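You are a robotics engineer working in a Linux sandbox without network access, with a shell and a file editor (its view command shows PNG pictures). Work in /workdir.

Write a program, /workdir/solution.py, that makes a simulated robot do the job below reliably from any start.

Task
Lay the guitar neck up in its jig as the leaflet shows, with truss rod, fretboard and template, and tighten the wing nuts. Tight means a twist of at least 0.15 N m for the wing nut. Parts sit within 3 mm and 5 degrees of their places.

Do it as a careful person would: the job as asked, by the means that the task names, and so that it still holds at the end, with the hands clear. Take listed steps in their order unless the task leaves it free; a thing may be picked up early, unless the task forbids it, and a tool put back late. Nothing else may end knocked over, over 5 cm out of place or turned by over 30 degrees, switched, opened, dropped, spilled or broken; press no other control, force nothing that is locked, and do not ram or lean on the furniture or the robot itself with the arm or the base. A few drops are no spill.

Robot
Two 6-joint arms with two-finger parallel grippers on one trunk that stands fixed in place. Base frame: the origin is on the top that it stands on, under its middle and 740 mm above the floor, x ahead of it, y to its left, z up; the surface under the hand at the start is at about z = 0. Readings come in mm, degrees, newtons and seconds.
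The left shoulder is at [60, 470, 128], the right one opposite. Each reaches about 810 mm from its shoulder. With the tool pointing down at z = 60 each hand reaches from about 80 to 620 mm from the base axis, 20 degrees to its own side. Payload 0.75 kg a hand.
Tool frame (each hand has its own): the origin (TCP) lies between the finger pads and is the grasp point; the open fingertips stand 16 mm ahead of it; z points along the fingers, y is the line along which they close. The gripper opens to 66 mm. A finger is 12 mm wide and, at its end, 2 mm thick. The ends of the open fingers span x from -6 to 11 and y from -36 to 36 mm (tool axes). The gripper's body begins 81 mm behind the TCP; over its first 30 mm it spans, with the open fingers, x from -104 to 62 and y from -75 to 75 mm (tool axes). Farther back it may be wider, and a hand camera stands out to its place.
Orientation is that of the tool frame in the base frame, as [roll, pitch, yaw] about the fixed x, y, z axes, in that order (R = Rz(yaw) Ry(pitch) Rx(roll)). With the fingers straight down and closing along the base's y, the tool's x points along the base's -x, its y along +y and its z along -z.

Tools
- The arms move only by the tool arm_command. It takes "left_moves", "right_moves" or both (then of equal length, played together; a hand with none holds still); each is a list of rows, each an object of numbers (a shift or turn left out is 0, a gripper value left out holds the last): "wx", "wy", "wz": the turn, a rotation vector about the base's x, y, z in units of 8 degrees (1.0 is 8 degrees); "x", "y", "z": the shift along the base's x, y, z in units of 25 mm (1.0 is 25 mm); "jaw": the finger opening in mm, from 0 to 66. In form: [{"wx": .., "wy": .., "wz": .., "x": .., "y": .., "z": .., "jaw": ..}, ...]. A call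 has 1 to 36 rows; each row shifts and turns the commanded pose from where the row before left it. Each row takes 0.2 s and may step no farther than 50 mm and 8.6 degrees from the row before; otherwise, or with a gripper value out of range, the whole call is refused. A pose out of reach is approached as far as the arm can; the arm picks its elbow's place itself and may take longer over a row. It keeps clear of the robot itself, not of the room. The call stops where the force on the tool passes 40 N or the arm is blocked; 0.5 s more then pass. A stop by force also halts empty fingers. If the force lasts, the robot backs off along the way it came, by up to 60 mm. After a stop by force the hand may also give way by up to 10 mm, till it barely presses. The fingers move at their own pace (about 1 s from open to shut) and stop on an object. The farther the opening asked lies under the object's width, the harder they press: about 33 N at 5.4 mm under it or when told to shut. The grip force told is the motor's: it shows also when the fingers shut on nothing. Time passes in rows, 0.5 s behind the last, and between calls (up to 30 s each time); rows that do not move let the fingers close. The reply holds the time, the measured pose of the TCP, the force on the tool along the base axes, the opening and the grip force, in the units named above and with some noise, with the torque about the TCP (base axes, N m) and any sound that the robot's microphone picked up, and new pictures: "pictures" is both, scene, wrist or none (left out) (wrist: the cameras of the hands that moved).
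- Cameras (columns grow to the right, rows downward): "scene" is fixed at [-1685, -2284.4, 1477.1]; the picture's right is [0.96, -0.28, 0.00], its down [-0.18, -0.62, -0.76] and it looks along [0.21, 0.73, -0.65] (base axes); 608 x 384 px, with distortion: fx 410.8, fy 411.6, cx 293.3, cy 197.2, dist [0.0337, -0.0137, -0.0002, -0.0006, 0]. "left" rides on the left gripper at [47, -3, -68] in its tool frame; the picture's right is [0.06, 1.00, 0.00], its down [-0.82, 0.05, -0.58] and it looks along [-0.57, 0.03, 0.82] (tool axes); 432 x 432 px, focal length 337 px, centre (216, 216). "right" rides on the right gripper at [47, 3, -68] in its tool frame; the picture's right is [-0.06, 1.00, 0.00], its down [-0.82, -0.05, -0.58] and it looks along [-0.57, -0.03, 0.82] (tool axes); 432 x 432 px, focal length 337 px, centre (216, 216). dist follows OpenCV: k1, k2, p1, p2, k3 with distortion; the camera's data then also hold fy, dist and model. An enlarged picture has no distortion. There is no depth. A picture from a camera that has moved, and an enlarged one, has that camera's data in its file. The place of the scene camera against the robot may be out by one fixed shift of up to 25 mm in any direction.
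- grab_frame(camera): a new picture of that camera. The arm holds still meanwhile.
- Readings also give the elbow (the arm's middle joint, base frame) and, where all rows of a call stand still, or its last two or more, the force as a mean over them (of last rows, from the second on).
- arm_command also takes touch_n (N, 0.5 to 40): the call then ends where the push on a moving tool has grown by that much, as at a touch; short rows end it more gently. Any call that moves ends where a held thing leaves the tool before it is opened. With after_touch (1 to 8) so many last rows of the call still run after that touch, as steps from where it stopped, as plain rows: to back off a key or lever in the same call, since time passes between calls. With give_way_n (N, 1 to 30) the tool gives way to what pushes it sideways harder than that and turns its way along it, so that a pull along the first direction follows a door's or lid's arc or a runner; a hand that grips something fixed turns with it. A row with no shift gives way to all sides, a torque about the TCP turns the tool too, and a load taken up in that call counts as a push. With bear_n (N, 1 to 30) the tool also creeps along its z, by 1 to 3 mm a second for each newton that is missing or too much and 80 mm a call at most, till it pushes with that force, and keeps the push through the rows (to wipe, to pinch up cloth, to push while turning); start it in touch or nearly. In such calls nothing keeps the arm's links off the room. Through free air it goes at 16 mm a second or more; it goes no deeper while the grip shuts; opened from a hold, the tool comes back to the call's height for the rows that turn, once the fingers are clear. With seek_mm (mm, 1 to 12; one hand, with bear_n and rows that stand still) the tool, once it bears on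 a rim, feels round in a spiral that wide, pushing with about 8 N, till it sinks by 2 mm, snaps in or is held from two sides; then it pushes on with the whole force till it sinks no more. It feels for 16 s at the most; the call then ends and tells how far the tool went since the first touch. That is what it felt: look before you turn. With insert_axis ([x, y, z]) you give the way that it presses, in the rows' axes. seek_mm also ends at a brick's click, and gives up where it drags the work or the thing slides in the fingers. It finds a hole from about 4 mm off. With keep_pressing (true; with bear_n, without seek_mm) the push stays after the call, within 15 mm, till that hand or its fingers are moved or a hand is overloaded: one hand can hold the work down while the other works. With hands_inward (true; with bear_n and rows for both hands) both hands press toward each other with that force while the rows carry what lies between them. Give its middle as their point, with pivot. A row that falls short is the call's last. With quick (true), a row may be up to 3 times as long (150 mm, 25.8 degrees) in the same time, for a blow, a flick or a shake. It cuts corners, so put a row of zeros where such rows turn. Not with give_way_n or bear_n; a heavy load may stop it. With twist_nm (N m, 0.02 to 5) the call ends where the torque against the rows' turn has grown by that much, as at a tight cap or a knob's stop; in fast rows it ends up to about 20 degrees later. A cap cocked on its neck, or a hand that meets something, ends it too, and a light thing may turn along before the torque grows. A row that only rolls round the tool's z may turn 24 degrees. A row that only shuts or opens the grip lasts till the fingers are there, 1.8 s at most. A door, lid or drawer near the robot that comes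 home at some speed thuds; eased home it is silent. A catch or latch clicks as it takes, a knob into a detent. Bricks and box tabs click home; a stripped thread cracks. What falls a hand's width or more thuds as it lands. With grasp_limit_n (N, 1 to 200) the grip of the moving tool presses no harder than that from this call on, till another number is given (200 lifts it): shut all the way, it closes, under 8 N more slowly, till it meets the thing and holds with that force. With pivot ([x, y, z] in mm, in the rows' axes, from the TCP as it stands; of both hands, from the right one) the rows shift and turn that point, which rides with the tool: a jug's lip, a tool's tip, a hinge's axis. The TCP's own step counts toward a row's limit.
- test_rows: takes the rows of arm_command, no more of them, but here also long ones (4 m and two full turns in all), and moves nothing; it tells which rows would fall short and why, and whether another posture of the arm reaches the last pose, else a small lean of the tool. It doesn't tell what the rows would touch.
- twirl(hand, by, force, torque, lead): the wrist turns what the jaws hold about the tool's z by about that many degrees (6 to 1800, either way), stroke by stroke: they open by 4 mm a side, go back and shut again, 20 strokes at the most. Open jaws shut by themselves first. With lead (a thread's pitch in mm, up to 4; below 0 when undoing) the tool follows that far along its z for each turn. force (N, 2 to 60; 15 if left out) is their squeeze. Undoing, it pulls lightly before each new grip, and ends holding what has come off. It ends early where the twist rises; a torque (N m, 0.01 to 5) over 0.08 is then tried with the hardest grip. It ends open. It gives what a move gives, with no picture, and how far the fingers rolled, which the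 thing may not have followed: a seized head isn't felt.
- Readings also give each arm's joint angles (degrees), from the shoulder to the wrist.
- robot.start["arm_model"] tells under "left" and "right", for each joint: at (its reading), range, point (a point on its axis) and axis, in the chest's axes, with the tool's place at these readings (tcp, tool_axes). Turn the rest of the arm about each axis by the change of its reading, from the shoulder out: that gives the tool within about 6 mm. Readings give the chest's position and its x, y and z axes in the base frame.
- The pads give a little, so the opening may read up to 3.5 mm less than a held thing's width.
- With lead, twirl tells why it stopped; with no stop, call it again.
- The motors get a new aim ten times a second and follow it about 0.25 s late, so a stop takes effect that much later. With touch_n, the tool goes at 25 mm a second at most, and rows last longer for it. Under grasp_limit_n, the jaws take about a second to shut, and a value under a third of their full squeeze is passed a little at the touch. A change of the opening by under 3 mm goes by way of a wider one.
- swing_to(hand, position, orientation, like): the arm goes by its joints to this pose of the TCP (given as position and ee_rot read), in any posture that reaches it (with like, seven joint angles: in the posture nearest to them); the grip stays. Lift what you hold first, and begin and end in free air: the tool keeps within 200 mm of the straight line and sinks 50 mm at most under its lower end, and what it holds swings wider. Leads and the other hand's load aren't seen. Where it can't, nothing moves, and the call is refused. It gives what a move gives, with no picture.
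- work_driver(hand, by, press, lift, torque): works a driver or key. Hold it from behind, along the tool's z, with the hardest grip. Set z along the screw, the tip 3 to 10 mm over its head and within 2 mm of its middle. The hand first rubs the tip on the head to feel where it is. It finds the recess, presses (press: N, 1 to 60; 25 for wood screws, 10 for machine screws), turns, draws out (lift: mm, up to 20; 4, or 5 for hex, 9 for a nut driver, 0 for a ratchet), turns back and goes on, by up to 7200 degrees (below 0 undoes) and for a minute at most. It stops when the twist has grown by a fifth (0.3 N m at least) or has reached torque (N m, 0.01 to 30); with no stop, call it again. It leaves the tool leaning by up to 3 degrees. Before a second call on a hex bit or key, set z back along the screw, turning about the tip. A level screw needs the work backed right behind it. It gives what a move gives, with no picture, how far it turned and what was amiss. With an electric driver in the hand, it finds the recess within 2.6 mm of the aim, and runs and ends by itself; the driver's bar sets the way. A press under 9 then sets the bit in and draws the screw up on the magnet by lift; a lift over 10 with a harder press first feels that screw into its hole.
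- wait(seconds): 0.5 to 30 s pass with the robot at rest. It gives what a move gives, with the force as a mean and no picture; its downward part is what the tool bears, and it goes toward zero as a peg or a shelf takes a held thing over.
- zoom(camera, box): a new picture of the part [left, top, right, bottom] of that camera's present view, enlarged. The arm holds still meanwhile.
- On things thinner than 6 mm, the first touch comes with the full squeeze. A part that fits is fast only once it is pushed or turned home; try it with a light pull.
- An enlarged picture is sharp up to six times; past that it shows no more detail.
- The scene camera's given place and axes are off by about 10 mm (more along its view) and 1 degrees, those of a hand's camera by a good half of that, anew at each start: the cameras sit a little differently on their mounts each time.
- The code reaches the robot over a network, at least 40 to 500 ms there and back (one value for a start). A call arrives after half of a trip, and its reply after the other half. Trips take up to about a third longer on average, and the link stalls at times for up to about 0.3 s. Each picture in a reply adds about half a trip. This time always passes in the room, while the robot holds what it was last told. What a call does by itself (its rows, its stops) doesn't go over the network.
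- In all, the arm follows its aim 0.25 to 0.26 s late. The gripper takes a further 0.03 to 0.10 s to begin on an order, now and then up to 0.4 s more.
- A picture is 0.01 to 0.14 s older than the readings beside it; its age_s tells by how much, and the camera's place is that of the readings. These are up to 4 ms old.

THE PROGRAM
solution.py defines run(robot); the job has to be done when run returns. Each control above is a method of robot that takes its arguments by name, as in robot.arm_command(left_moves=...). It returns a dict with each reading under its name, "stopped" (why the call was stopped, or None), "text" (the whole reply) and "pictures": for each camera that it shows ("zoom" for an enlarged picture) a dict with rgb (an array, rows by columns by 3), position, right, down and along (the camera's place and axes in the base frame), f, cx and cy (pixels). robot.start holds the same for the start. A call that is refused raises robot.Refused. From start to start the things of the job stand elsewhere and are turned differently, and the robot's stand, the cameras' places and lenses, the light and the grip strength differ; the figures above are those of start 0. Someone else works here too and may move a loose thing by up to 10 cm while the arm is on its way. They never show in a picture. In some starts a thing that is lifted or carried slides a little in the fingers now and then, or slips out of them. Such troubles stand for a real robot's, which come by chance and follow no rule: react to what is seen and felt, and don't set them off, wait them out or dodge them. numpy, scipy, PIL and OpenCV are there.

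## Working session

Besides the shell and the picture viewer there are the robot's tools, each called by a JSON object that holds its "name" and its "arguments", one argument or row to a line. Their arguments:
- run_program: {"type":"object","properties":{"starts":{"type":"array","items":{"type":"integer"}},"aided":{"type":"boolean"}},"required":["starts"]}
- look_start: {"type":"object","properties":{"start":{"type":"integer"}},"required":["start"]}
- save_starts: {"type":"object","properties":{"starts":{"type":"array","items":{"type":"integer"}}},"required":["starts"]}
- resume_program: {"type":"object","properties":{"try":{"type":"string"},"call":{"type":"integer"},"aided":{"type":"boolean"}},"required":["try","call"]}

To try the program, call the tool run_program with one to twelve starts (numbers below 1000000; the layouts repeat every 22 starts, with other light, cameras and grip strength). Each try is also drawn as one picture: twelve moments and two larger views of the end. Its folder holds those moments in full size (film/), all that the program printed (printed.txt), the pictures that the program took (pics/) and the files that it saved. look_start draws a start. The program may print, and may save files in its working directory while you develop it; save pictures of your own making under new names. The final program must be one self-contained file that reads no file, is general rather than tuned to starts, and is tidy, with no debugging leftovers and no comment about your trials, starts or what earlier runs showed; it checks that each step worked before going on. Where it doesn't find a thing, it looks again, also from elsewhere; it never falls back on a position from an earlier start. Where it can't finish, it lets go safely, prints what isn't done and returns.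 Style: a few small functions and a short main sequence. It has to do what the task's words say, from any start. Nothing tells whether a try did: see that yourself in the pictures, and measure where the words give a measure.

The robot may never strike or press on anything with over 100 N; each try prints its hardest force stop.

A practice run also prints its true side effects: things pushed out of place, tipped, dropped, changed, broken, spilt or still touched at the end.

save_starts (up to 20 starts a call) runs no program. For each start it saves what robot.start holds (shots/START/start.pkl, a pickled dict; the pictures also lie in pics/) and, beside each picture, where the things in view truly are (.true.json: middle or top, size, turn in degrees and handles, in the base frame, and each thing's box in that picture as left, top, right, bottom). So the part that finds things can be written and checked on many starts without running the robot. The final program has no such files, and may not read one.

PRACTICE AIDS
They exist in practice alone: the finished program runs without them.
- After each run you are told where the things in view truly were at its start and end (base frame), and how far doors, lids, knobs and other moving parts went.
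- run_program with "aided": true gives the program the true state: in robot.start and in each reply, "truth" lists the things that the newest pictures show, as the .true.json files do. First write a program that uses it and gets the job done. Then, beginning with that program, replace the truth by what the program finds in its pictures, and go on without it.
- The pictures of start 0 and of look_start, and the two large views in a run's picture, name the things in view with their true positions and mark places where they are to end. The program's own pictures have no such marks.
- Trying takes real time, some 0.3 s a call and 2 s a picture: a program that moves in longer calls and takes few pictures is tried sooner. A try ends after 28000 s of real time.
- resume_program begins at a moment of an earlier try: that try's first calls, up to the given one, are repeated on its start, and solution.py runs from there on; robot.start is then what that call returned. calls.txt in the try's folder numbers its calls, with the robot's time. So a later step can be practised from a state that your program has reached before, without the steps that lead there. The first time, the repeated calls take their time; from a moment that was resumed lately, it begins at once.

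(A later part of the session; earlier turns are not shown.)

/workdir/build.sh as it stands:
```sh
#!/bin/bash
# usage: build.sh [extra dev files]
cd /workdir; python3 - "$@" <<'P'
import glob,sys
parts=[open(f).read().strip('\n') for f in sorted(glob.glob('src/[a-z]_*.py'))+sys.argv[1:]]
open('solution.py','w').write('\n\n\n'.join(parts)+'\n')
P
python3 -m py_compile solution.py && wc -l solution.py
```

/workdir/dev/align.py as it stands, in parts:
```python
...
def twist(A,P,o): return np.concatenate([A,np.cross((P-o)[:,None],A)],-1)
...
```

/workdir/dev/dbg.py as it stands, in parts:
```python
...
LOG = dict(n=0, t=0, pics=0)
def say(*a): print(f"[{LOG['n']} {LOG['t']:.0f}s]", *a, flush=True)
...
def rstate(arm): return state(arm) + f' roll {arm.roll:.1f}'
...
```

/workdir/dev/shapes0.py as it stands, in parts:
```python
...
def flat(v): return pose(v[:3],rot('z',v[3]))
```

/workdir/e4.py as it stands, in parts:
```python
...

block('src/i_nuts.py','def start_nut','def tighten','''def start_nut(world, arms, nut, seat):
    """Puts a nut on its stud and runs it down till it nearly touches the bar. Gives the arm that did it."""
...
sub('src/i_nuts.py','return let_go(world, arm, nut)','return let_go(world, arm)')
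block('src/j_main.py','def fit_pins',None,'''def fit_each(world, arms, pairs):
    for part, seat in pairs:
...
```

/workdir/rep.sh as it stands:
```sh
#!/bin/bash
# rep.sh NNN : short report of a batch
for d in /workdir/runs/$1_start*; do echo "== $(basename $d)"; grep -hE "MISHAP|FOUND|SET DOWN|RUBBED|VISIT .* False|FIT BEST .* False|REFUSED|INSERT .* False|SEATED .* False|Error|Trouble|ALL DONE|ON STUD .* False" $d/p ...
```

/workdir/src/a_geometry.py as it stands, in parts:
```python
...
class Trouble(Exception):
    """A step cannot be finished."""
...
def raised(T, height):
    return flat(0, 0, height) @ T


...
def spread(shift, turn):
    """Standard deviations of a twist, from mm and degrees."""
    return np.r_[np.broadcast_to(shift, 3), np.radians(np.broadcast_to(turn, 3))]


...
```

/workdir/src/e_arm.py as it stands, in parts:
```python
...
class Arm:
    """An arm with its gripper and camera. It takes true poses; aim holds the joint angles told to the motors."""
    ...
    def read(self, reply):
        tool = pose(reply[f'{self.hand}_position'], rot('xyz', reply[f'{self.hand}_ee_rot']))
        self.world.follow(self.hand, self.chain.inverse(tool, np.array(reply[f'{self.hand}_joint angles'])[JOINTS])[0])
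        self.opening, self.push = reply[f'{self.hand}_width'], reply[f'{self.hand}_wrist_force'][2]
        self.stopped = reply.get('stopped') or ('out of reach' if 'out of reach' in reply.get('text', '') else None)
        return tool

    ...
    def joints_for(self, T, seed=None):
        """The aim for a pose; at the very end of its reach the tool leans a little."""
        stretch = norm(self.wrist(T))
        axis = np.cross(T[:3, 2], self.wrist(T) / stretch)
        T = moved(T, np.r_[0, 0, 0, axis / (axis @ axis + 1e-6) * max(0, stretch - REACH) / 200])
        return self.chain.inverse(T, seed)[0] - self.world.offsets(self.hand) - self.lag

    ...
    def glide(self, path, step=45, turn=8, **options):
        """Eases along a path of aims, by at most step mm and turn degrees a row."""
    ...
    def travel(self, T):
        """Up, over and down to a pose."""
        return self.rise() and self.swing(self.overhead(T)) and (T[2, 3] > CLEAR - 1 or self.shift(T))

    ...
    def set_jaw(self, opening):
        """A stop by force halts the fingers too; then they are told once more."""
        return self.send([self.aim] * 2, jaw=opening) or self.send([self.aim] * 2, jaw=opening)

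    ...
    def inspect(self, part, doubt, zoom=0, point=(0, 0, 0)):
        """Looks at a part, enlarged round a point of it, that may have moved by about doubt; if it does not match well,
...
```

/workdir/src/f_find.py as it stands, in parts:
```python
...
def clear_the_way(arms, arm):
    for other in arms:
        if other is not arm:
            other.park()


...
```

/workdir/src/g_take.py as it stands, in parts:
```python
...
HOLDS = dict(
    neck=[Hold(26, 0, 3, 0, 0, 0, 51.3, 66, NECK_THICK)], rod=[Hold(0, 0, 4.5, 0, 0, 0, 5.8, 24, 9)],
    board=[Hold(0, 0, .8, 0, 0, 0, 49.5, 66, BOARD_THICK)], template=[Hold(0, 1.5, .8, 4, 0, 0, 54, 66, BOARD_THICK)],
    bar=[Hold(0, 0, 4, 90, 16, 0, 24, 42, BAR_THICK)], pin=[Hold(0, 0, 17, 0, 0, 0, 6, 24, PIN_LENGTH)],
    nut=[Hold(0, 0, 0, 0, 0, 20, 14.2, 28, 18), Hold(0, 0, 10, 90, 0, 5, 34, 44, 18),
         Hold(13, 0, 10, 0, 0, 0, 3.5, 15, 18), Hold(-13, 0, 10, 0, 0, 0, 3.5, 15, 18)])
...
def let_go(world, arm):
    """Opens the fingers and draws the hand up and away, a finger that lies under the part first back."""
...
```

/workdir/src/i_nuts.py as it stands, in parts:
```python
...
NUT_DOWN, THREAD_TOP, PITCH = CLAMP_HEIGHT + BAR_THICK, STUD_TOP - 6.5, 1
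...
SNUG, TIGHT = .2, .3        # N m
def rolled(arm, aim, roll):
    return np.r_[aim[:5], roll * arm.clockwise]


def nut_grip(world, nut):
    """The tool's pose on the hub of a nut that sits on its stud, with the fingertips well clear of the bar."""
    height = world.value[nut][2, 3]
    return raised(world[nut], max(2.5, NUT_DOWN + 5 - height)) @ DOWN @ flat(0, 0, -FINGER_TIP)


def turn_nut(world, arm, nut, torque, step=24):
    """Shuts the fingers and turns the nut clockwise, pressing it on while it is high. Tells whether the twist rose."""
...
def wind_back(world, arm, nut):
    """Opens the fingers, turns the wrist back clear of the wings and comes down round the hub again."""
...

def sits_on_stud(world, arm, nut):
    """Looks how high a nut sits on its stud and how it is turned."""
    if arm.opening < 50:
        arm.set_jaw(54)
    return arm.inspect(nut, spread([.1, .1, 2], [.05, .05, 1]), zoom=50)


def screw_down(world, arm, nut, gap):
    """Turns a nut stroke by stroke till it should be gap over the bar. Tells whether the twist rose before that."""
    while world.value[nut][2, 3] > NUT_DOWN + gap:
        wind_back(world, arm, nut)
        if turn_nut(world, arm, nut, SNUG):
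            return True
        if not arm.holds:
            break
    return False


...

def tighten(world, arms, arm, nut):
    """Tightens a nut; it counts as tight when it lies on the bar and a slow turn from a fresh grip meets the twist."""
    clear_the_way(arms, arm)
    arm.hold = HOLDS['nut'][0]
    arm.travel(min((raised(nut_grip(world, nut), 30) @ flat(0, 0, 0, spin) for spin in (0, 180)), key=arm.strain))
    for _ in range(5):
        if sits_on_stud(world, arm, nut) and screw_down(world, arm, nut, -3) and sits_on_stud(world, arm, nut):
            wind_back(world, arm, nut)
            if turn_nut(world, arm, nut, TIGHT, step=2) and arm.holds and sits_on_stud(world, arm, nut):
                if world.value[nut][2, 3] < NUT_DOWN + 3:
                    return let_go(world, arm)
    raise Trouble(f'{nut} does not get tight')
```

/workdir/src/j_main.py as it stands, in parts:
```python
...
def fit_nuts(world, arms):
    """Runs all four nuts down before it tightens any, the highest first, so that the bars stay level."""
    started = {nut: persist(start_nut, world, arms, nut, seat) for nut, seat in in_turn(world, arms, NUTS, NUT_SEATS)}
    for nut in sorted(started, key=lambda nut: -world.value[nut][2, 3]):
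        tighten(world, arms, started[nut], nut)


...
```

```bash
cd /workdir; cp -r src src_bak_029; cat ed.py; cat dev/x4.py; grep -n "sits_on_stud\|tighten" dev/dbg.py dev/fake.py; python3 - <<'P'
import re
p='src/i_nuts.py'; s=open(p).read()
old=s[s.index('def sits_on_stud'):s.index('def screw_down')]
new='''def sits_on_stud(world, arm, nut):
    """Looks how high a nut sits on its stud and how it is turned; if it does not show, from higher up and other sides."""
    if arm.opening < 50:
        arm.set_jaw(54)
    for look, roll in enumerate(arm.roll - np.copysign([0, 60, 120], arm.roll)):
        if look:
            over = arm.joints_for(raised(nut_grip(world, nut), 30), arm.aim)
            arm.glide([rolled(arm, over, arm.roll), rolled(arm, over, roll)], step=12)
        if arm.inspect(nut, spread([.1, .1, 2], [.05, .05, 1]), zoom=50):
            return True
    return False


'''
new=new.replace('''"""Looks how high a nut sits on its stud and how it is turned; if it does not show, from higher up and other sides."""''','''"""Looks how high a nut sits on its stud and how it is turned, if need be from higher up and from other sides."""''')
s=s.replace(old,new)
old=s[s.index('def tighten'):]
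new='''def tighten(world, arms, arm, nut):
    """Tightens a nut. Tells whether it lies on the bar and a slow turn from a fresh grip has met the twist."""
    clear_the_way(arms, arm)
    arm.hold, tight = HOLDS['nut'][0], False
    arm.travel(min((raised(nut_grip(world, nut), 30) @ flat(0, 0, 0, spin) for spin in (0, 180)), key=arm.strain))
    for _ in range(5):
        if sits_on_stud(world, arm, nut) and screw_down(world, arm, nut, -3) and sits_on_stud(world, arm, nut):
            wind_back(world, arm, nut)
            resists = turn_nut(world, arm, nut, TIGHT, step=2) and arm.holds
            if tight := resists and sits_on_stud(world, arm, nut) and world.value[nut][2, 3] < NUT_DOWN + 3:
                break
    let_go(world, arm)
    return tight
'''
s=s.replace(old,new)
open(p,'w').write(s)
p='src/j_main.py'; s=open(p).read()
old='''    for nut in sorted(started, key=lambda nut: -world.value[nut][2, 3]):
        tighten(world, arms, started[nut], nut)
'''
new='''    order = sorted(started, key=lambda nut: -world.value[nut][2, 3])
    if loose := [nut for nut in order if not tighten(world, arms, started[nut], nut)]:
        raise Trouble(f'not tight: {", ".join(loose)}')
'''
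assert old in s
open(p,'w').write(s.replace(old,new))
P
awk 'length>120' src/*.py; cat dev/dbg.py
```

```text
def sub(path,old,new,count=1):
    p='/workdir/'+path;s=open(p).read();assert old in s,(path,old[:60]);open(p,'w').write(s.replace(old,new) if count==0 else s.replace(old,new,count))
def block(path,start,end,new):
    p='/workdir/'+path;s=open(p).read();i=s.index(start);j=len(s) if end is None else s.index(end,i+1);open(p,'w').write(s[:i]+new+s[j:])
def run(robot):
    world, arms = begin(robot)
    try:
        for name, step in STEPS.items(): step(world, arms)
        say('ALL DONE')
    except Exception: traceback.print_exc()
    for arm in arms: free_hand(world, arm); arm.park()
    print('.' * 1500)
dev/dbg.py:105:wrap(G, 'sits_on_stud', lambda r, w, arm, nut: say('ON STUD', nut, r, f'z {w.value[nut][2,3] - NUT_DOWN:.1f}', true_of(arm, BARS[int(np.argmin([norm(w[b][:3,3] - w[nut][:3,3]) for b in BARS]))]) if LOG.get('truth') else ''))
dev/dbg.py:107:wrap(G, 'tighten', lambda r, w, arms, arm, nut: checkpoint(w, arms, 'TIGHT ' + nut))
# ================================================================ development only
import pickle, time, traceback, os, sys
np.set_printoptions(precision=2, suppress=True, linewidth=200)
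cv2.setNumThreads(1)
LOG = dict(n=0, t=0, pics=0)
def say(*a): print(f"[{LOG['n']} {LOG['t']:.0f}s]", *a, flush=True)
def deg(d): return np.r_[d[:3], np.degrees(d[3:])]
def short(T): return f'({T[0,3]:.1f},{T[1,3]:.1f},{T[2,3]:.1f} yaw {yaw_of(T):.2f} tilt {tilt_of(T):.2f})'
class Spy:
    def __init__(s, robot): s.robot, s.start, s.Refused = robot, robot.start, robot.Refused; s.last = robot.start
    def __getattr__(s, name):
        def call(**k):
            try: r = getattr(s.robot, name)(**k)
            except s.robot.Refused as e: LOG['n'] += 1; say('REFUSED', name, str(e)[:200]); raise
            LOG['n'] += 1; LOG['t'] = r.get('time', LOG['t'])
            if 'left_position' in r: s.last = r
            if r.get('truth'): LOG['truth'] = r['truth']
            extra = [l for l in r.get('text', '').split('\n') if l and not l.startswith(('time', 'left_', 'right_', 'left joints', 'right joints', 'chest', 'truth', 'stops so far'))] if name not in ('grab_frame', 'zoom', 'test_rows') else []
            if r.get('stopped') or extra: say('NOTE', name, r.get('stopped'), ' / '.join(extra)[:300])
            return r
        return call
def overlay(w, pic, z=1., text=''):
    im = cv2.resize(pic.rgb, None, fx=z, fy=z, interpolation=cv2.INTER_CUBIC)
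    for n in w.parts() + [pic.hand]:
        sh = pic.fingers if n in SIDE else SHAPES[kind_of(n)]
        px, nm, sl, col, dk = visible_edges(pic, sh, w.relative(n, (pic.hand, 'camera'))[0], [] if n in SIDE else w.solids(pic, n))
        if not len(px): continue
        m, o, _ = find_edges(pic, px, nm, col, dk, 3); ok = ((m > .15) & (abs(o) < 1.5)).any(1)
        for u, g in zip(px, ok): cv2.circle(im, tuple(np.int32(u * z * 8 - 4)), 6, (0, 255, 0) if g else (255, 0, 255), -1, cv2.LINE_AA, 3)
    im = np.ascontiguousarray(im[::-1, ::-1]); cv2.putText(im, text, (3, 12), 0, .42, (255, 255, 0), 1); return im
def wrap(owner, name, after):
    old = owner[name] if isinstance(owner, dict) else getattr(owner, name)
    def new(*a, **k):
        r = old(*a, **k); after(r, *a, **k); return r
    if isinstance(owner, dict): owner[name] = new
    else: setattr(owner, name, new)
def _develop(p, arm, data): p.rgb = data['rgb']; p.raw = (data, arm.opening, arm.bench); p.fresh = True
wrap(Arm, 'develop', _develop)
NAMES = dict(neck='routed neck', rod='truss rod', board='drilled', template='peghead', bar='clamp bar', block='pin block', pin='locating', nut='wing nut')
def true_of(arm, part):
    c = arm.world[part][:3, 3]; ts = [t for t in LOG.get('truth') or [] if t['name'].startswith(NAMES[kind_of(part)])]
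    if not ts: return ''
    t = min(ts, key=lambda t: norm(np.array(t['centre']) - c)); return f"TRUE {part} {t['centre']} yaw {t['yaw']} tilt {t['tilt']} z {t['foot_top_z']} est {short(arm.world[part])}"
def _see(w, picture, parts=None):
    if not getattr(picture, 'fresh', False): return _old_see(w, picture, parts)
    snap = w.snapshot(); r = _old_see(w, picture, parts); tag = f"{LOG['n']:04d}"
    os.makedirs('looks', exist_ok=True)
    if parts is None: pickle.dump((snap, picture.raw, picture.hand, picture.joints), open(f"looks/{tag}.pkl", 'wb'))
    cv2.imwrite(f"looks/{tag}.jpg", overlay(w, picture, 1.25, f"{LOG['n']} {picture.hand}")[..., ::-1])
    held = [f'{n} in hand moved {deg(twist_to(w.value[n], snap[0][n]))}' for n in w.parts() if w.parent[n] in SIDE]
    say('look' if parts is None else 'relook', picture.hand, ' '.join(f'{n}:{v:.2f}' for n, v in r.items() if v is not None), *held)
    return r
_old_see = World.see; World.see = _see
def _unfresh(old):
    def new(world, pictures, *a):
        for p in pictures: p.fresh = False
        if len(pictures) == 1: os.makedirs('looks', exist_ok=True); pickle.dump((world.snapshot(), pictures[0].raw, pictures[0].hand, pictures[0].joints), open(f"looks/{LOG['n']:04d}.pkl", 'wb')); cv2.imwrite(f"looks/{LOG['n']:04d}.jpg", pictures[0].rgb[::-1, ::-1, ::-1])
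        return old(world, pictures, *a)
    return new
locate = _unfresh(locate)
wrap(Arm, 'inspect', lambda r, arm, part, *a, **k: LOG.get('truth') and say('   ', true_of(arm, part)))
def _settle(r, arm, T, *a, **k): say('settle', arm.hand, deg(twist_to(T, arm.tool)), 'lag', arm.lag)
wrap(Arm, 'settle', _settle)
def state(arm):
    l = arm.robot.last; h = arm.hand
    return f"tool {arm.tool[:3,3]} give {deg(twist_to(arm.chain.forward(arm.world.joints[h] - arm.lag)[0], arm.chain.forward(arm.aim)[0]))} F {l[h+'_wrist_force']} M {l[h+'_moment']} w {arm.opening}"
wrap(Arm, 'lower', lambda r, arm, d, **k: say(f'lower {d:.1f}', state(arm)))
wrap(Arm, 'set_jaw', lambda r, arm, o: say(f'jaw {o}', state(arm)))
G = globals()
wrap(Arm, 'seek', lambda r, arm, *a: say('SOUGHT', state(arm)))
wrap(G, 'close_in', lambda r, w, way, part: say('close in', r, deg(twist_to(inv(way.arm.tool) @ w[part], inv(way.leaning)))))
wrap(G, 'search', lambda r, *a: say('search', ' '.join(f'{s:.2f}:{T[0,3]:.0f},{T[1,3]:.0f},{yaw_of(T):.0f}' for s, T in r[:6])))
wrap(G, 'survey', lambda r, *a: pickle.dump([(p.raw, p.hand, p.joints) for p in r] + [a[0][0].robot.start], open(f"survey_{LOG['n']}.pkl", 'wb')))
wrap(G, 'locate', lambda r, w, p, parts, *a: say('locate', *[f'{n} {short(w[n])}' for n in parts if n not in r], 'MISSING' * bool(r), *r))
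wrap(G, 'plan', lambda r, w, arms, part, *a, **k: say('plan', part, short(w[part]), r and (r.arm.hand, r.hold.width, short(r.leaning @ DOWN), short(r.target))))
wrap(G, 'take', lambda r, w, arms, way, part: say('TAKEN', part))
wrap(G, 'insert', lambda r, w, arm, part, seat, feel: say('INSERT', part, r, deg(twist_to(w.relative(part, seat.base)[0], seat.pose))))
wrap(Arm, 'lift', lambda r, arm, d, **k: say(f'lift {d:.1f}', state(arm)))
_assume = World.assume
def assume(w, name, to, T, dev):
    if to not in SIDE: say('found at', name, deg(twist_to(w.relative(name, to)[0], T)))
    _assume(w, name, to, T, dev)
World.assume = assume
wrap(G, 'is_seated', lambda r, w, arm, part, seat: say('SEATED', part, r, deg(twist_to(w.value[part], seat.pose))))
wrap(G, 'fit_in', lambda r, w, arms, part, seat: checkpoint(w, arms, part))
wrap(G, 'fit_rod', lambda r, w, arms, part, seat: checkpoint(w, arms, part))
wrap(G, 'rub', lambda r, w, arms, part: say('RUBBED'))
wrap(G, 'put_down', lambda r, w, arm, part, place: say('SET DOWN', part, short(w[part]), 'wanted', short(place)))
wrap(STEPS, 'finding the parts', lambda r, w, arms: checkpoint(w, arms, 'survey'))
wrap(G, 'find_again', lambda r, w, arms, part: say('FOUND AGAIN', part, short(w[part]), true_of(arms[0], part)))
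wrap(G, 'guesses', lambda r, w, p, part, *a: say('guesses', part, *[short(T) for T in r[:5]]))
wrap(G, 'visit', lambda r, w, arms, part, poses: say('VISIT', part, r))
wrap(G, 'fit_best', lambda r, w, p, part, poses, ways: say('FIT BEST', part, r, [round(tilt_of(T)) for T in ways]))
def _mishap(s, *a): Exception.__init__(s, *a); say('MISHAP', type(s).__name__, *a, 'in', ' < '.join(f.name for f in traceback.extract_stack()[-2::-1] if f.name not in ('new', 'expect', '<lambda>'))[:110])
Mishap.__init__ = _mishap
def _quiet(old):
    def new(world, pictures, part):
        for p in pictures: p.fresh = False
        return old(world, pictures, part)
    return new
World.see_again = _quiet(World.see_again)
def rstate(arm): return state(arm) + f' roll {arm.roll:.1f}'
wrap(G, 'sweep', lambda r, *a: say('sweep', f'{r[0]:.2f}', r[1], r[2] is not None and short(r[2])))
wrap(G, 'turn_nut', lambda r, w, arm, nut, torque, **k: say('TURN', nut, torque, r, f'z {w.value[nut][2,3] - NUT_DOWN:.1f}', rstate(arm)))
wrap(G, 'sits_on_stud', lambda r, w, arm, nut: say('ON STUD', nut, r, f'z {w.value[nut][2,3] - NUT_DOWN:.1f}', true_of(arm, BARS[int(np.argmin([norm(w[b][:3,3] - w[nut][:3,3]) for b in BARS]))]) if LOG.get('truth') else ''))
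wrap(G, 'start_nut', lambda r, w, arms, nut, seat: checkpoint(w, arms, 'started ' + nut))
wrap(G, 'tighten', lambda r, w, arms, arm, nut: checkpoint(w, arms, 'TIGHT ' + nut))
wrap(G, 'preview', lambda r, w, arms, seat: say('neck at', deg(twist_to(w.value['neck'], NECK_SEAT.pose))))
def _see_nut(r, w, picture, nut, doubt, *a):
    c = apply(w.relative(nut, (picture.hand, 'camera'))[0], (0, 0, 10)); u = picture.project(c); z = 400 / (60 * picture.f / c[2])
    im = cv2.warpAffine(picture.rgb, np.array([[z, 0, 200 - z * (u[0] - .5) - .5], [0, z, 200 - z * (u[1] - .5) - .5]]), (400, 400), flags=cv2.INTER_CUBIC)
    for v in visible_edges(picture, SHAPES['nut'], w.relative(nut, (picture.hand, 'camera'))[0], w.solids(picture, nut))[0]: cv2.circle(im, tuple(np.int32(((v - u) * z + 199.5) * 8)), 8, (0, 255, 0) if r else (255, 0, 255), -1, cv2.LINE_AA, 3)
    im = np.ascontiguousarray(im[::-1, ::-1]); cv2.putText(im, f"{LOG['n']} {nut}", (3, 12), 0, .42, (255, 255, 0), 1)
    os.makedirs('nuts', exist_ok=True); cv2.imwrite(f"nuts/{LOG['n']:04d}.jpg", im[..., ::-1]); say('   nut', r, w.parent[nut], short(w.value[nut] if w.parent[nut] not in SIDE else DOWN @ w.value[nut]))
wrap(World, 'see_nut', _see_nut)
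def checkpoint(world, arms, tag):
    pickle.dump((world.snapshot(), arms[0].robot.start, [{k: v for k, v in a.__dict__.items() if k not in ('robot', 'world', 'chain', 'hold')} for a in arms], dict(LOG), arms[0].world.homes), open(f"cp_{LOG['n']}.pkl", 'wb'))
    say('CHECKPOINT', tag, f'cpu {time.process_time():.0f}')
def begin(robot, resume=None):
    robot = Spy(robot)
    if resume: snap, robot.start, states, log, homes = pickle.load(open(resume, 'rb')); LOG.update(log)
    pickle.dump([robot.start], open('start.pkl', 'wb'))
    chains = {hand: Chain(robot.start, hand) for hand in SIDE}
    world = World(chains, {hand: chains[hand].home for hand in SIDE}); arms = [Arm(robot, world, hand) for hand in SIDE]
    if resume:
        world.restore(snap); world.homes = {k: v if isinstance(v, list) else [v] for k, v in homes.items()}
        for a, s in zip(arms, states): a.__dict__.update(s)
    return world, arms
```

```bash
cd /workdir; sed -i "s/checkpoint(w, arms, 'TIGHT ' + nut))/checkpoint(w, arms, f'TIGHT {nut} {r}'))/" dev/dbg.py
sed -i 's/ON STUD .\* False/ON STUD .* False|TIGHT .* False/' rep.sh
cat > dev/x5.py <<'P'
# exercise the second and third look of sits_on_stud
_sits, _inspect = sits_on_stud, Arm.inspect
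def sits_on_stud(world, arm, nut):
    LOG['sits'] = LOG.get('sits', 0) + 1
    LOG['blind'] = {3: 1, 0: 2}.get(LOG['sits'] % 7, 0)
    return _sits(world, arm, nut)
def inspect(arm, part, *a, **k):
    if LOG.get('blind'):
        LOG['blind'] -= 1; say('BLINDED', rstate(arm)); return False
    return _inspect(arm, part, *a, **k)
Arm.inspect = inspect
P
./build.sh && python3 dev/fake.py 0; python3 dev/fake.py 1; ./build.sh dev/dbg.py dev/x5.py dev/x4.py
```

```text
1959 solution.py
2112 solution.py
```

{"name": "run_program", "arguments": {
  "starts": [29,30,31,32,33,36,37,38,39,40,41,43],
  "aided": true
}}

```text
start 29: the program ran to its end; ended at 1403 s after 787 calls; force stops 0; side effects: none; picture: runs/030_start29/film.png
truly, at the start (base frame, mm): routed neck blank middle [215.0, 145.0, 13.0], turned -93.0 degrees; truss rod middle [468.0, 236.0, 17.0], turned -88.0 degrees; drilled fretboard middle [531.0, 238.0, 15.0], turned -88.0 degrees; peghead template middle [560.0, -281.0, 15.0], turned -69.0 degrees; clamp bar middle [517.0, -70.0, 8.0], turned -87.0 degrees; clamp bar middle [510.0, -116.0, 8.0], turned -89.0 degrees; pin block middle [233.0, -302.0, 9.0], turned -115.0 degrees; fretboard rest middle [506.0, 237.0, 6.0], turned -88.0 degrees; template rest middle [560.0, -279.0, 6.0], turned -69.0 degrees
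truly, at the end (base frame, mm): routed neck blank middle [368.0, 63.0, 31.0], turned -90.0 degrees; locating pin middle [384.0, 365.0, 43.0], turned -45.0 degrees; drilled fretboard middle [367.0, 155.0, 43.0], turned -90.0 degrees; peghead template middle [366.0, -168.0, 37.0], turned -90.0 degrees; clamp bar middle [367.0, 269.0, 54.0], turned 90.0 degrees; clamp bar middle [367.0, 69.0, 54.0], turned -90.0 degrees; wing nut middle [414.0, 270.0, 71.0], turned -164.0 degrees; wing nut middle [322.0, 70.0, 71.0], turned 169.0 degrees; wing nut middle [414.0, 70.0, 71.0], turned 54.0 degrees; wing nut middle [322.0, 270.0, 71.0], turned -130.0 degrees; pin block middle [235.0, -300.0, 9.0], turned -117.0 degrees; upper cross brace middle [368.0, 605.0, 8.0], turned 0.0 degrees; lower cross brace middle [368.0, 655.0, 8.0], turned 0.0 degrees; fretboard rest middle [506.0, 237.0, 6.0], turned -88.0 degrees; template rest middle [560.0, -279.0, 6.0], turned -69.0 degrees; straight brace middle [518.0, 620.0, 8.0], turned -90.0 degrees
0, -0.9, 2.6] M [-0.01, 0.01, 0.08] w 13.0 roll -57.7
[782 1396s] jaw 54 tool [327.4  272.17  81.65] give [ 0.4   0.1  -0.    0.03 -0.09  0.  ] F [1.1, -1.4, -0.3] M [0.03, 0.07, 0.0] w 54.5
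[783 1396s] look left jig:0.52 neck:0.08 board:0.73 bar 1:0.85
[783 1396s] sweep 0.42 [0 0] (0.0,0.0,0.0 yaw 28.00 tilt 0.00)
[783 1396s]    nut True jig (-205.0,-46.1,60.9 yaw 141.08 tilt 0.02)
[783 1396s]     TRUE nut 0 [322.0, 270.0, 71.0] yaw -130.0 tilt 0 z [62.0, 80.0] est (327.6,272.7,60.9 yaw 51.33 tilt 0.07)
[783 1396s] ON STUD nut 0 True z -0.7 TRUE bar 1 [367.0, 269.0, 54.0] yaw 90.0 tilt 0 z [46.0, 62.0] est (372.9,272.1,45.6 yaw 90.50 tilt 0.16)
[784 1398s] jaw 54 tool [327.57 271.97  81.24] give [ 0.3   0.1  -0.1   0.03 -0.09  0.  ] F [1.7, 0.0, 0.4] M [0.03, 0.1, -0.01] w 54.5
[785 1400s] lift 45.0 tool [330.53 271.85 133.44] give [-2.49  1.23 -5.75  0.64  0.98 -0.21] F [0.0, -0.1, -3.5] M [0.0, -0.06, 0.09] w 54.5
[786 1401s] CHECKPOINT TIGHT nut 0 True cpu 55
[786 1401s] ALL DONE
............................................................................................................................................................................................................................................................................................................................................................................................................................................................................................................................................................................................................................................................................................................................................................................................................................................................................................................................................................................................................................................................................................................................................................................................................................................................................................................................................................................................................................................................................................................................................................

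start 30: the program ran to its end; ended at 1378 s after 724 calls; force stops 0; side effects: none; picture: runs/030_start30/film.png
truly, at the start (base frame, mm): routed neck blank middle [171.0, -18.0, 13.0], turned 94.0 degrees; truss rod middle [461.0, 125.0, 17.0], turned -88.0 degrees; drilled fretboard middle [524.0, 127.0, 15.0], turned -88.0 degrees; peghead template middle [568.0, -349.0, 15.0], turned -106.0 degrees; clamp bar middle [508.0, -162.0, 8.0], turned -93.0 degrees; clamp bar middle [513.0, -215.0, 8.0], turned -90.0 degrees; fretboard rest middle [499.0, 126.0, 6.0], turned -88.0 degrees; pin block middle [334.0, -463.0, 9.0], turned -80.0 degrees; template rest middle [569.0, -348.0, 6.0], turned -106.0 degrees; leaflet middle [697.0, -8.0, 133.0], turned -91.0 degrees
truly, at the end (base frame, mm): routed neck blank middle [368.0, -37.0, 31.0], turned -90.0 degrees; locating pin middle [384.0, 265.0, 43.0], turned -60.0 degrees; drilled fretboard middle [368.0, 55.0, 43.0], turned -90.0 degrees; peghead template middle [367.0, -267.0, 37.0], turned -90.0 degrees; clamp bar middle [367.0, 169.0, 54.0], turned 90.0 degrees; clamp bar middle [369.0, -30.0, 54.0], turned -90.0 degrees; wing nut middle [414.0, 170.0, 71.0], turned 25.0 degrees; wing nut middle [322.0, -30.0, 71.0], turned -4.0 degrees; wing nut middle [322.0, 170.0, 71.0], turned -135.0 degrees; pin block middle [337.0, -462.0, 9.0], turned -81.0 degrees; template rest middle [569.0, -348.0, 6.0], turned -106.0 degrees; fretboard rest middle [499.0, 126.0, 6.0], turned -88.0 degrees
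-1.5] M [0.0, -0.07, 0.01] w 12.5 roll -69.8
[719 1370s] jaw 54 tool [321.8  172.23  81.62] give [-0.1   0.   -0.   -0.04  0.09 -0.  ] F [-1.0, 0.9, 0.6] M [0.04, -0.04, 0.05] w 53.8
[720 1370s] look left jig:0.33 neck:0.19 board:0.97 bar 1:0.82
[720 1370s] sweep 0.40 [2 1] (0.0,0.0,0.0 yaw 24.00 tilt 0.00)
[720 1370s]    nut True jig (-205.2,-46.0,61.3 yaw -45.49 tilt 0.01)
[720 1370s]     TRUE nut 2 [322.0, 170.0, 71.0] yaw -135.0 tilt 0 z [62.0, 80.0] est (323.1,173.2,61.4 yaw -134.98 tilt 0.06)
[720 1370s] ON STUD nut 2 True z -0.3 TRUE bar 1 [367.0, 169.0, 54.0] yaw 90.0 tilt 0 z [46.0, 62.0] est (368.3,172.9,45.8 yaw -89.31 tilt 0.06)
[721 1372s] jaw 54 tool [321.38 171.99  81.66] give [-0.1   0.   -0.    0.06  0.13 -0.  ] F [-1.3, 0.7, 0.1] M [-0.01, -0.07, 0.01] w 53.8
[722 1374s] lift 45.0 tool [325.31 170.69 132.44] give [-1.29  0.61 -8.56  1.07  0.66 -0.13] F [0.3, -0.4, -3.6] M [-0.08, 0.02, -0.03] w 53.8
[723 1376s] CHECKPOINT TIGHT nut 2 True cpu 57
[723 1376s] ALL DONE
.........................................................................................................................................................................................................................................................................................................................................................................................................................................................................................................................................................................................................................................................................................................................................................................................................................................................................................................................................................................................................................................................................................................................................................................................................................................................................................................................................................................................................................................................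...................................................................................................

start 31: the program ran to its end; ended at 1428 s after 807 calls; force stops 0; side effects: none; picture: runs/030_start31/film.png
truly, at the start (base frame, mm): routed neck blank middle [151.0, -5.0, 13.0], turned 96.0 degrees; truss rod middle [474.0, 150.0, 17.0], turned -93.0 degrees; drilled fretboard middle [536.0, 146.0, 15.0], turned -93.0 degrees; peghead template middle [555.0, -386.0, 15.0], turned -115.0 degrees; clamp bar middle [507.0, -117.0, 8.0], turned -92.0 degrees; clamp bar middle [507.0, -194.0, 8.0], turned -84.0 degrees; fretboard rest middle [511.0, 147.0, 6.0], turned -93.0 degrees; leaflet middle [692.0, -30.0, 133.0], turned -90.0 degrees; pin block middle [340.0, -484.0, 9.0], turned -63.0 degrees; template rest middle [556.0, -385.0, 6.0], turned -115.0 degrees; upper cross brace middle [368.0, 505.0, 8.0], turned 0.0 degrees
truly, at the end (base frame, mm): routed neck blank middle [368.0, -37.0, 31.0], turned -90.0 degrees; drilled fretboard middle [368.0, 55.0, 43.0], turned -90.0 degrees; peghead template middle [367.0, -267.0, 37.0], turned -90.0 degrees; clamp bar middle [367.0, 169.0, 54.0], turned 90.0 degrees; clamp bar middle [369.0, -30.0, 54.0], turned -89.0 degrees; wing nut middle [414.0, 170.0, 71.0], turned -106.0 degrees; wing nut middle [322.0, -30.0, 71.0], turned -113.0 degrees; pin block middle [341.0, -484.0, 9.0], turned -62.0 degrees; upper cross brace middle [368.0, 505.0, 8.0], turned 0.0 degrees; lower cross brace middle [368.0, 555.0, 8.0], turned 0.0 degrees; template rest middle [556.0, -385.0, 6.0], turned -115.0 degrees; fretboard rest middle [511.0, 147.0, 6.0], turned -93.0 degrees
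F [-1.3, -0.2, -0.7] M [-0.15, 0.04, 0.05] w 12.6 roll -90.2
[802 1421s] jaw 54 tool [416.15 169.42  81.31] give [ 0.3   0.1  -0.    0.08 -0.06  0.1 ] F [1.9, -0.6, 0.4] M [0.03, 0.02, -0.01] w 54.4
[803 1421s] look left jig:0.30 board:0.45 bar 1:1.00
[803 1421s] sweep 0.36 [1 0] (0.0,0.0,0.0 yaw 24.00 tilt 0.00)
[803 1421s]    nut True jig (-205.1,46.0,61.3 yaw 162.54 tilt 0.04)
[803 1421s]     TRUE nut 2 [414.0, 170.0, 71.0] yaw -106.0 tilt 0 z [62.0, 80.0] est (416.2,169.6,61.3 yaw 72.40 tilt 0.10)
[803 1421s] ON STUD nut 2 True z -0.3 TRUE bar 1 [367.0, 169.0, 54.0] yaw 90.0 tilt 0 z [46.0, 62.0] est (369.3,169.0,45.7 yaw 90.06 tilt 0.04)
[804 1423s] jaw 54 tool [415.91 168.75  81.43] give [ 0.2   0.1  -0.    0.08 -0.06  0.1 ] F [1.5, -1.0, 0.3] M [0.08, 0.05, -0.03] w 54.4
[805 1425s] lift 45.0 tool [418.69 167.23 132.41] give [-2.21 -1.22 -9.72  0.99  1.13 -0.1 ] F [1.1, -0.3, -3.5] M [-0.06, 0.01, 0.04] w 54.4
[806 1426s] CHECKPOINT TIGHT nut 2 True cpu 69
[806 1426s] ALL DONE
.........................................................................................................................................................................................................................................................................................................................................................................................................................................................................................................................................................................................................................................................................................................................................................................................................................................................................................................................................................................................................................................................................................................................................................................................................................................................................................................................................................................................................................................................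...................................................................................................

start 32: the program ran to its end; ended at 1288 s after 807 calls; force stops 0; side effects: none; picture: runs/030_start32/film.png
truly, at the start (base frame, mm): routed neck blank middle [235.0, -42.0, 13.0], turned -91.0 degrees; truss rod middle [465.0, 125.0, 17.0], turned -86.0 degrees; drilled fretboard middle [528.0, 130.0, 15.0], turned -86.0 degrees; peghead template middle [492.0, -364.0, 15.0], turned -89.0 degrees; clamp bar middle [495.0, -182.0, 8.0], turned -130.0 degrees; clamp bar middle [611.0, -349.0, 8.0], turned 174.0 degrees; fretboard rest middle [503.0, 128.0, 6.0], turned -86.0 degrees; pin block middle [298.0, -468.0, 9.0], turned -73.0 degrees; leaflet middle [692.0, -30.0, 133.0], turned -90.0 degrees
truly, at the end (base frame, mm): routed neck blank middle [368.0, -37.0, 31.0], turned -90.0 degrees; locating pin middle [385.0, 266.0, 43.0], turned 135.0 degrees; drilled fretboard middle [369.0, 57.0, 43.0], turned -90.0 degrees; peghead template middle [367.0, -267.0, 37.0], turned -90.0 degrees; clamp bar middle [367.0, 170.0, 54.0], turned -89.0 degrees; clamp bar middle [369.0, -30.0, 54.0], turned -89.0 degrees; wing nut middle [322.0, 170.0, 71.0], turned -129.0 degrees; wing nut middle [322.0, -30.0, 71.0], turned -74.0 degrees; wing nut middle [414.0, 170.0, 71.0], turned 16.0 degrees; pin block middle [301.0, -467.0, 9.0], turned -73.0 degrees; upper cross brace middle [368.0, 505.0, 8.0], turned 0.0 degrees; lower cross brace middle [368.0, 555.0, 8.0], turned 0.0 degrees; template rest middle [493.0, -363.0, 6.0], turned -89.0 degrees; straight brace middle [518.0, 520.0, 8.0], turned -90.0 degrees; fretboard rest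 middle [503.0, 128.0, 6.0], turned -86.0 degrees
, 0.03, 0.13] w 12.9 roll -75.4
[802 1282s] jaw 54 tool [319.94 173.28  82.33] give [ 0.2   0.2   0.1   0.13 -0.06  0.01] F [0.9, -2.1, 0.3] M [0.05, 0.09, 0.01] w 54.3
[803 1282s] look left jig:0.27 neck:0.10 board:0.97 bar 0:0.77 pin 0:0.48
[803 1282s] sweep 0.41 [-1 -1] (0.0,0.0,0.0 yaw 28.00 tilt 0.00)
[803 1282s]    nut True jig (-204.7,-46.1,61.1 yaw -37.14 tilt 0.08)
[803 1282s]     TRUE nut 1 [322.0, 170.0, 71.0] yaw -129.0 tilt 0 z [62.0, 80.0] est (320.0,173.7,61.1 yaw -126.68 tilt 0.05)
[803 1282s] ON STUD nut 1 True z -0.5 TRUE bar 0 [367.0, 170.0, 54.0] yaw -89.0 tilt 0 z [46.0, 62.0] est (365.4,173.9,45.4 yaw -89.03 tilt 0.17)
[804 1283s] jaw 54 tool [320.08 173.65  81.96] give [ 0.2   0.3  -0.    0.13 -0.06  0.01] F [0.8, -1.9, 0.4] M [0.04, 0.03, -0.03] w 54.3
[805 1285s] lift 45.0 tool [322.84 172.39 132.55] give [-2.21  0.81 -8.89  0.81  0.71 -0.35] F [-0.2, -0.2, -2.6] M [-0.04, -0.07, 0.05] w 54.3
[806 1286s] CHECKPOINT TIGHT nut 1 True cpu 60
[806 1286s] ALL DONE
.......................................................................................................................................................................................................................................................................................................................................................................................................................................................................................................................................................................................................................................................................................................................................................................................................................................................................................................................................................................................................................................................................................................................................................................................................................................................................................................................................................................................................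.....................................................................................................................................................

start 33: the program ran to its end; ended at 830 s after 494 calls; force stops 0; side effects: none; picture: runs/030_start33/film.png
truly, at the start (base frame, mm): routed neck blank middle [231.0, -6.0, 13.0], turned -90.0 degrees; truss rod middle [481.0, 157.0, 17.0], turned -90.0 degrees; locating pin middle [405.0, -450.0, 22.0], turned 106.0 degrees; drilled fretboard middle [544.0, 157.0, 15.0], turned -90.0 degrees; peghead template middle [556.0, -362.0, 15.0], turned -112.0 degrees; clamp bar middle [515.0, -162.0, 8.0], turned -82.0 degrees; clamp bar middle [506.0, -230.0, 8.0], turned -87.0 degrees; fretboard rest middle [519.0, 157.0, 6.0], turned -90.0 degrees; pin block middle [384.0, -456.0, 9.0], turned -74.0 degrees; leaflet middle [692.0, -30.0, 133.0], turned -90.0 degrees
truly, at the end (base frame, mm): routed neck blank middle [368.0, -37.0, 31.0], turned -90.0 degrees; drilled fretboard middle [368.0, 55.0, 43.0], turned -90.0 degrees; peghead template middle [367.0, -267.0, 37.0], turned -90.0 degrees; clamp bar middle [369.0, 171.0, 55.0], turned 90.0 degrees; clamp bar middle [368.0, -30.0, 54.0], turned -90.0 degrees; wing nut middle [354.0, 461.0, 9.0], turned -153.0 degrees; wing nut middle [322.0, 170.0, 73.0], turned -30.0 degrees; pin block middle [387.0, -455.0, 9.0], turned -74.0 degrees; upper cross brace middle [368.0, 505.0, 8.0], turned 0.0 degrees; template rest middle [557.0, -361.0, 6.0], turned -112.0 degrees; fretboard rest middle [519.0, 157.0, 6.0], turned -90.0 degrees
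call last):
  File "solution.py", line 2108, in run
    for name, step in STEPS.items(): step(world, arms)
                                     ~~~~^^^^^^^^^^^^^
  File "solution.py", line 1930, in fit_nuts
    started = {nut: persist(start_nut, world, arms, nut, seat) for nut, seat in in_turn(world, arms, NUTS, NUT_SEATS)}
                    ~~~~~~~^^^^^^^^^^^^^^^^^^^^^^^^^^^^^^^^^^^
  File "solution.py", line 1703, in persist
    return step(world, arms, part, seat)
  File "solution.py", line 1995, in new
    r = old(*a, **k); after(r, *a, **k); return r
  File "solution.py", line 1882, in start_nut
    raise Trouble(f'{nut} does not run down its stud')
<run_path>.Trouble: nut 2 does not run down its stud
[491 825s] jaw 54 tool [320.77 171.86  82.8 ] give [-0.3  -0.4   0.   -0.12  0.16  0.3 ] F [1.0, -0.1, -0.3] M [0.08, 0.0, -0.08] w 54.0
[492 827s] lift 45.0 tool [323.91 168.88 133.54] give [-1.9  -0.99 -8.55  1.    0.98  0.23] F [-1.0, -0.1, -3.5] M [-0.05, -0.04, -0.09] w 54.0
.........................................................................................................................................................................................................................................................................................................................................................................................................................................................................................................................................................................................................................................................................................................................................................................................................................................................................................................................................................................................................................................................................................................................................................................................................................................................................................................................................................................................................................................................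...................................................................................................

start 36: the program ran to its end; ended at 1339 s after 808 calls; force stops 0; side effects: none; picture: runs/030_start36/film.png
truly, at the start (base frame, mm): routed neck blank middle [182.0, 24.0, 13.0], turned 103.0 degrees; truss rod middle [458.0, 227.0, 17.0], turned -88.0 degrees; drilled fretboard middle [521.0, 229.0, 15.0], turned -88.0 degrees; peghead template middle [494.0, -303.0, 15.0], turned -94.0 degrees; clamp bar middle [514.0, -67.0, 8.0], turned -78.0 degrees; clamp bar middle [589.0, -221.0, 8.0], turned 168.0 degrees; wing nut middle [540.0, 508.0, 9.0], turned -77.0 degrees; fretboard rest middle [496.0, 228.0, 6.0], turned -88.0 degrees; pin block middle [323.0, -357.0, 9.0], turned -101.0 degrees; leaflet middle [692.0, 70.0, 133.0], turned -90.0 degrees
truly, at the end (base frame, mm): routed neck blank middle [368.0, 62.0, 31.0], turned -90.0 degrees; drilled fretboard middle [369.0, 155.0, 43.0], turned -90.0 degrees; peghead template middle [368.0, -168.0, 37.0], turned -90.0 degrees; clamp bar middle [369.0, 269.0, 54.0], turned 90.0 degrees; clamp bar middle [367.0, 70.0, 54.0], turned 90.0 degrees; wing nut middle [414.0, 70.0, 71.0], turned 155.0 degrees; wing nut middle [322.0, 70.0, 71.0], turned -113.0 degrees; pin block middle [325.0, -357.0, 9.0], turned -100.0 degrees; upper cross brace middle [368.0, 605.0, 8.0], turned 0.0 degrees; template rest middle [495.0, -302.0, 6.0], turned -94.0 degrees; lower cross brace middle [368.0, 655.0, 8.0], turned 0.0 degrees; fretboard rest middle [496.0, 228.0, 6.0], turned -88.0 degrees; string pack middle [318.0, -710.0, 9.0], turned -93.0 degrees
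.09] F [1.6, -2.2, -0.1] M [0.08, 0.06, 0.01] w 53.7
[802 1329s] BLINDED tool [410.76  73.58  81.8 ] give [-0.2  -0.4   0.   -0.2   0.09  0.09] F [1.6, -2.2, -0.1] M [0.08, 0.06, 0.01] w 53.7 roll 4.1
[804 1332s] look left jig:0.36 board:1.00 bar 1:0.96
[804 1332s] sweep 0.41 [-1  0] (0.0,0.0,0.0 yaw 24.00 tilt 0.00)
[804 1332s]    nut True jig (-5.2,45.9,61.9 yaw 63.25 tilt 0.10)
[804 1332s]     TRUE nut 2 [414.0, 70.0, 71.0] yaw 155.0 tilt 0 z [62.0, 80.0] est (410.4,73.1,62.2 yaw -26.91 tilt 0.12)
[804 1332s] ON STUD nut 2 True z 0.3 TRUE bar 1 [367.0, 70.0, 54.0] yaw 90.0 tilt 0 z [46.0, 62.0] est (363.8,72.6,45.9 yaw 89.56 tilt 0.20)
[805 1334s] jaw 54 tool [411.84  74.28 110.76] give [ 2.01  1.35 -2.53  0.92 -0.16  0.3 ] F [-1.6, 2.1, -2.4] M [-0.09, -0.03, -0.03] w 53.7
[806 1336s] lift 45.0 tool [415.62  74.84 165.48] give [-0.47  0.31  2.74  0.51 -0.33  0.29] F [-7.4, 9.2, -3.1] M [-0.06, -0.03, 0.05] w 53.7
[807 1337s] CHECKPOINT TIGHT nut 2 True cpu 57
[807 1337s] ALL DONE
.........................................................................................................................................................................................................................................................................................................................................................................................................................................................................................................................................................................................................................................................................................................................................................................................................................................................................................................................................................................................................................................................................................................................................................................................................................................................................................................................................................................................................................................................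...................................................................................................

start 37: the program ran to its end; ended at 1380 s after 766 calls; force stops 0; side effects: none; picture: runs/030_start37/film.png
truly, at the start (base frame, mm): routed neck blank middle [219.0, -86.0, 13.0], turned -94.0 degrees; truss rod middle [467.0, 189.0, 17.0], turned -89.0 degrees; drilled fretboard middle [530.0, 190.0, 15.0], turned -89.0 degrees; peghead template middle [532.0, -321.0, 15.0], turned -83.0 degrees; clamp bar middle [526.0, -98.0, 8.0], turned -104.0 degrees; clamp bar middle [519.0, -160.0, 8.0], turned -91.0 degrees; fretboard rest middle [505.0, 189.0, 6.0], turned -89.0 degrees; pin block middle [390.0, -431.0, 9.0], turned -79.0 degrees; leaflet middle [698.0, 43.0, 133.0], turned -90.0 degrees
truly, at the end (base frame, mm): routed neck blank middle [368.0, 12.0, 31.0], turned -90.0 degrees; locating pin middle [383.0, 315.0, 43.0], turned -75.0 degrees; drilled fretboard middle [369.0, 106.0, 43.0], turned -90.0 degrees; peghead template middle [367.0, -219.0, 37.0], turned -90.0 degrees; clamp bar middle [367.0, 219.0, 54.0], turned 90.0 degrees; clamp bar middle [367.0, 20.0, 54.0], turned -89.0 degrees; wing nut middle [322.0, 20.0, 71.0], turned -54.0 degrees; wing nut middle [414.0, 220.0, 71.0], turned 26.0 degrees; wing nut middle [322.0, 220.0, 71.0], turned 46.0 degrees; pin block middle [394.0, -430.0, 9.0], turned -79.0 degrees; upper cross brace middle [368.0, 555.0, 8.0], turned 0.0 degrees; lower cross brace middle [368.0, 605.0, 8.0], turned 0.0 degrees; template rest middle [532.0, -320.0, 6.0], turned -83.0 degrees; straight brace middle [518.0, 570.0, 8.0], turned -90.0 degrees; fretboard rest middle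 [505.0, 189.0, 6.0], turned -89.0 degrees; string pack middle [318.0, -760.0, 9.0], turned -93.0 degrees
] M [0.01, 0.07, 0.11] w 12.5 roll -64.0
[761 1374s] jaw 54 tool [321.44 220.1   81.57] give [-0.3  -0.2  -0.   -0.04  0.09  0.1 ] F [-0.7, 0.0, 0.7] M [-0.02, -0.07, 0.04] w 54.5
[762 1374s] look left jig:0.08 neck:0.44 board:0.85 bar 1:0.82 pin 0:1.00
[762 1374s] sweep 0.41 [0 0] (0.0,0.0,0.0 yaw 24.00 tilt 0.00)
[762 1374s]    nut True jig (-205.0,-46.0,61.0 yaw 136.39 tilt 0.00)
[762 1374s]     TRUE nut 2 [322.0, 220.0, 71.0] yaw 46.0 tilt 0 z [62.0, 80.0] est (323.6,220.9,61.1 yaw 46.52 tilt 0.04)
[762 1374s] ON STUD nut 2 True z -0.6 TRUE bar 1 [367.0, 219.0, 54.0] yaw 90.0 tilt 0 z [46.0, 62.0] est (369.0,220.4,45.7 yaw 90.28 tilt 0.03)
[763 1375s] jaw 54 tool [321.08 219.89  81.75] give [-0.3  -0.2  -0.   -0.04  0.09  0.1 ] F [-0.6, 0.4, 0.6] M [0.0, -0.08, 0.05] w 54.5
[764 1378s] lift 45.0 tool [324.27 218.12 131.9 ] give [-2.23 -0.   -8.34  0.87  0.89 -0.11] F [-0.5, 0.3, -2.8] M [-0.1, -0.01, 0.03] w 54.5
[765 1379s] CHECKPOINT TIGHT nut 2 True cpu 59
[765 1379s] ALL DONE
...............................................................................................................................................................................................................................................................................................................................................................................................................................................................................................................................................................................................................................................................................................................................................................................................................................................................................................................................................................................................................................................................................................................................................................................................................................................................................................................................................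.............................................................................................................................................................................................................

start 38: the program ran to its end; ended at 1179 s after 686 calls; force stops 0; side effects: none; picture: runs/030_start38/film.png
truly, at the start (base frame, mm): routed neck blank middle [240.0, 54.0, 13.0], turned -90.0 degrees; truss rod middle [462.0, 248.0, 17.0], turned -87.0 degrees; drilled fretboard middle [525.0, 251.0, 15.0], turned -87.0 degrees; peghead template middle [507.0, -262.0, 15.0], turned -77.0 degrees; clamp bar middle [523.0, -94.0, 8.0], turned 154.0 degrees; clamp bar middle [611.0, -248.0, 8.0], turned 175.0 degrees; fretboard rest middle [500.0, 250.0, 6.0], turned -87.0 degrees; pin block middle [372.0, -353.0, 9.0], turned -97.0 degrees; leaflet middle [694.0, 88.0, 133.0], turned -88.0 degrees
truly, at the end (base frame, mm): routed neck blank middle [368.0, 62.0, 31.0], turned -90.0 degrees; drilled fretboard middle [369.0, 155.0, 43.0], turned -90.0 degrees; peghead template middle [367.0, -169.0, 37.0], turned -90.0 degrees; clamp bar middle [368.0, 269.0, 54.0], turned -90.0 degrees; clamp bar middle [368.0, 71.0, 54.0], turned 90.0 degrees; wing nut middle [414.0, 70.0, 71.0], turned -158.0 degrees; wing nut middle [322.0, 70.0, 71.0], turned -3.0 degrees; wing nut middle [414.0, 270.0, 71.0], turned -152.0 degrees; pin block middle [372.0, -353.0, 9.0], turned -98.0 degrees; upper cross brace middle [368.0, 605.0, 8.0], turned 0.0 degrees; fretboard rest middle [500.0, 250.0, 6.0], turned -87.0 degrees; template rest middle [508.0, -261.0, 6.0], turned -77.0 degrees; string pack middle [318.0, -710.0, 9.0], turned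 -93.0 degrees
] F [-2.9, 5.5, -2.8] M [-0.16, -0.04, -0.15] w 12.3 roll -47.5
[681 1172s] jaw 54 tool [418.73  69.8   78.58] give [-0.   -0.3  -0.1  -0.1   0.01  0.4 ] F [1.8, -2.0, 1.1] M [0.08, 0.0, -0.08] w 53.9
[682 1172s] look left jig:1.00 board:1.00 bar 1:1.00
[682 1172s] sweep 0.38 [-1  2] (0.0,0.0,0.0 yaw 24.00 tilt 0.00)
[682 1172s]    nut True jig (-5.1,45.9,61.8 yaw 110.45 tilt 0.06)
[682 1172s]     TRUE nut 3 [414.0, 70.0, 71.0] yaw -158.0 tilt 0 z [62.0, 80.0] est (417.6,69.8,61.9 yaw 20.74 tilt 0.06)
[682 1172s] ON STUD nut 3 True z 0.2 TRUE bar 1 [368.0, 71.0, 54.0] yaw 90.0 tilt 0 z [46.0, 62.0] est (371.0,69.9,45.1 yaw -90.05 tilt 0.41)
[683 1173s] jaw 54 tool [417.98  69.4   78.22] give [-0.   -0.3  -0.1  -0.1   0.01  0.4 ] F [1.6, -2.6, 0.2] M [0.09, 0.02, -0.09] w 53.9
[684 1175s] lift 45.0 tool [420.69  68.26 128.68] give [-1.77 -1.23 -8.78  0.82  0.56 -0.06] F [-2.9, 2.6, -3.6] M [-0.04, -0.03, -0.06] w 53.9
[685 1176s] CHECKPOINT TIGHT nut 3 True cpu 54
[685 1176s] ALL DONE
..........................................................................................................................................................................................................................................................................................................................................................................................................................................................................................................................................................................................................................................................................................................................................................................................................................................................................................................................................................................................................................................................................................................................................................................................................................................................................................................................................................................................................................................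..................................................................................................................

start 39: the program ran to its end; ended at 1349 s after 704 calls; force stops 0; side effects: none; picture: runs/030_start39/film.png
truly, at the start (base frame, mm): routed neck blank middle [145.0, -12.0, 13.0], turned 89.0 degrees; truss rod middle [465.0, 130.0, 17.0], turned -90.0 degrees; drilled fretboard middle [528.0, 130.0, 15.0], turned -90.0 degrees; peghead template middle [509.0, -342.0, 15.0], turned -111.0 degrees; clamp bar middle [508.0, -157.0, 8.0], turned -95.0 degrees; clamp bar middle [260.0, -146.0, 8.0], turned 178.0 degrees; lower cross brace middle [368.0, 555.0, 8.0], turned 0.0 degrees; upper cross brace middle [368.0, 505.0, 8.0], turned 0.0 degrees; straight brace middle [518.0, 520.0, 8.0], turned -90.0 degrees; leaflet middle [692.0, 770.0, 133.0], turned -90.0 degrees; pin block middle [335.0, -457.0, 9.0], turned -113.0 degrees; template rest middle [510.0, -341.0, 6.0], turned -111.0 degrees; ukulele neck block middle [288.0, 1010.0, 26.0], turned -90.0 degrees; ukulele end block middle [448.0, 1010.0, 29.0], turned -90.0 degrees
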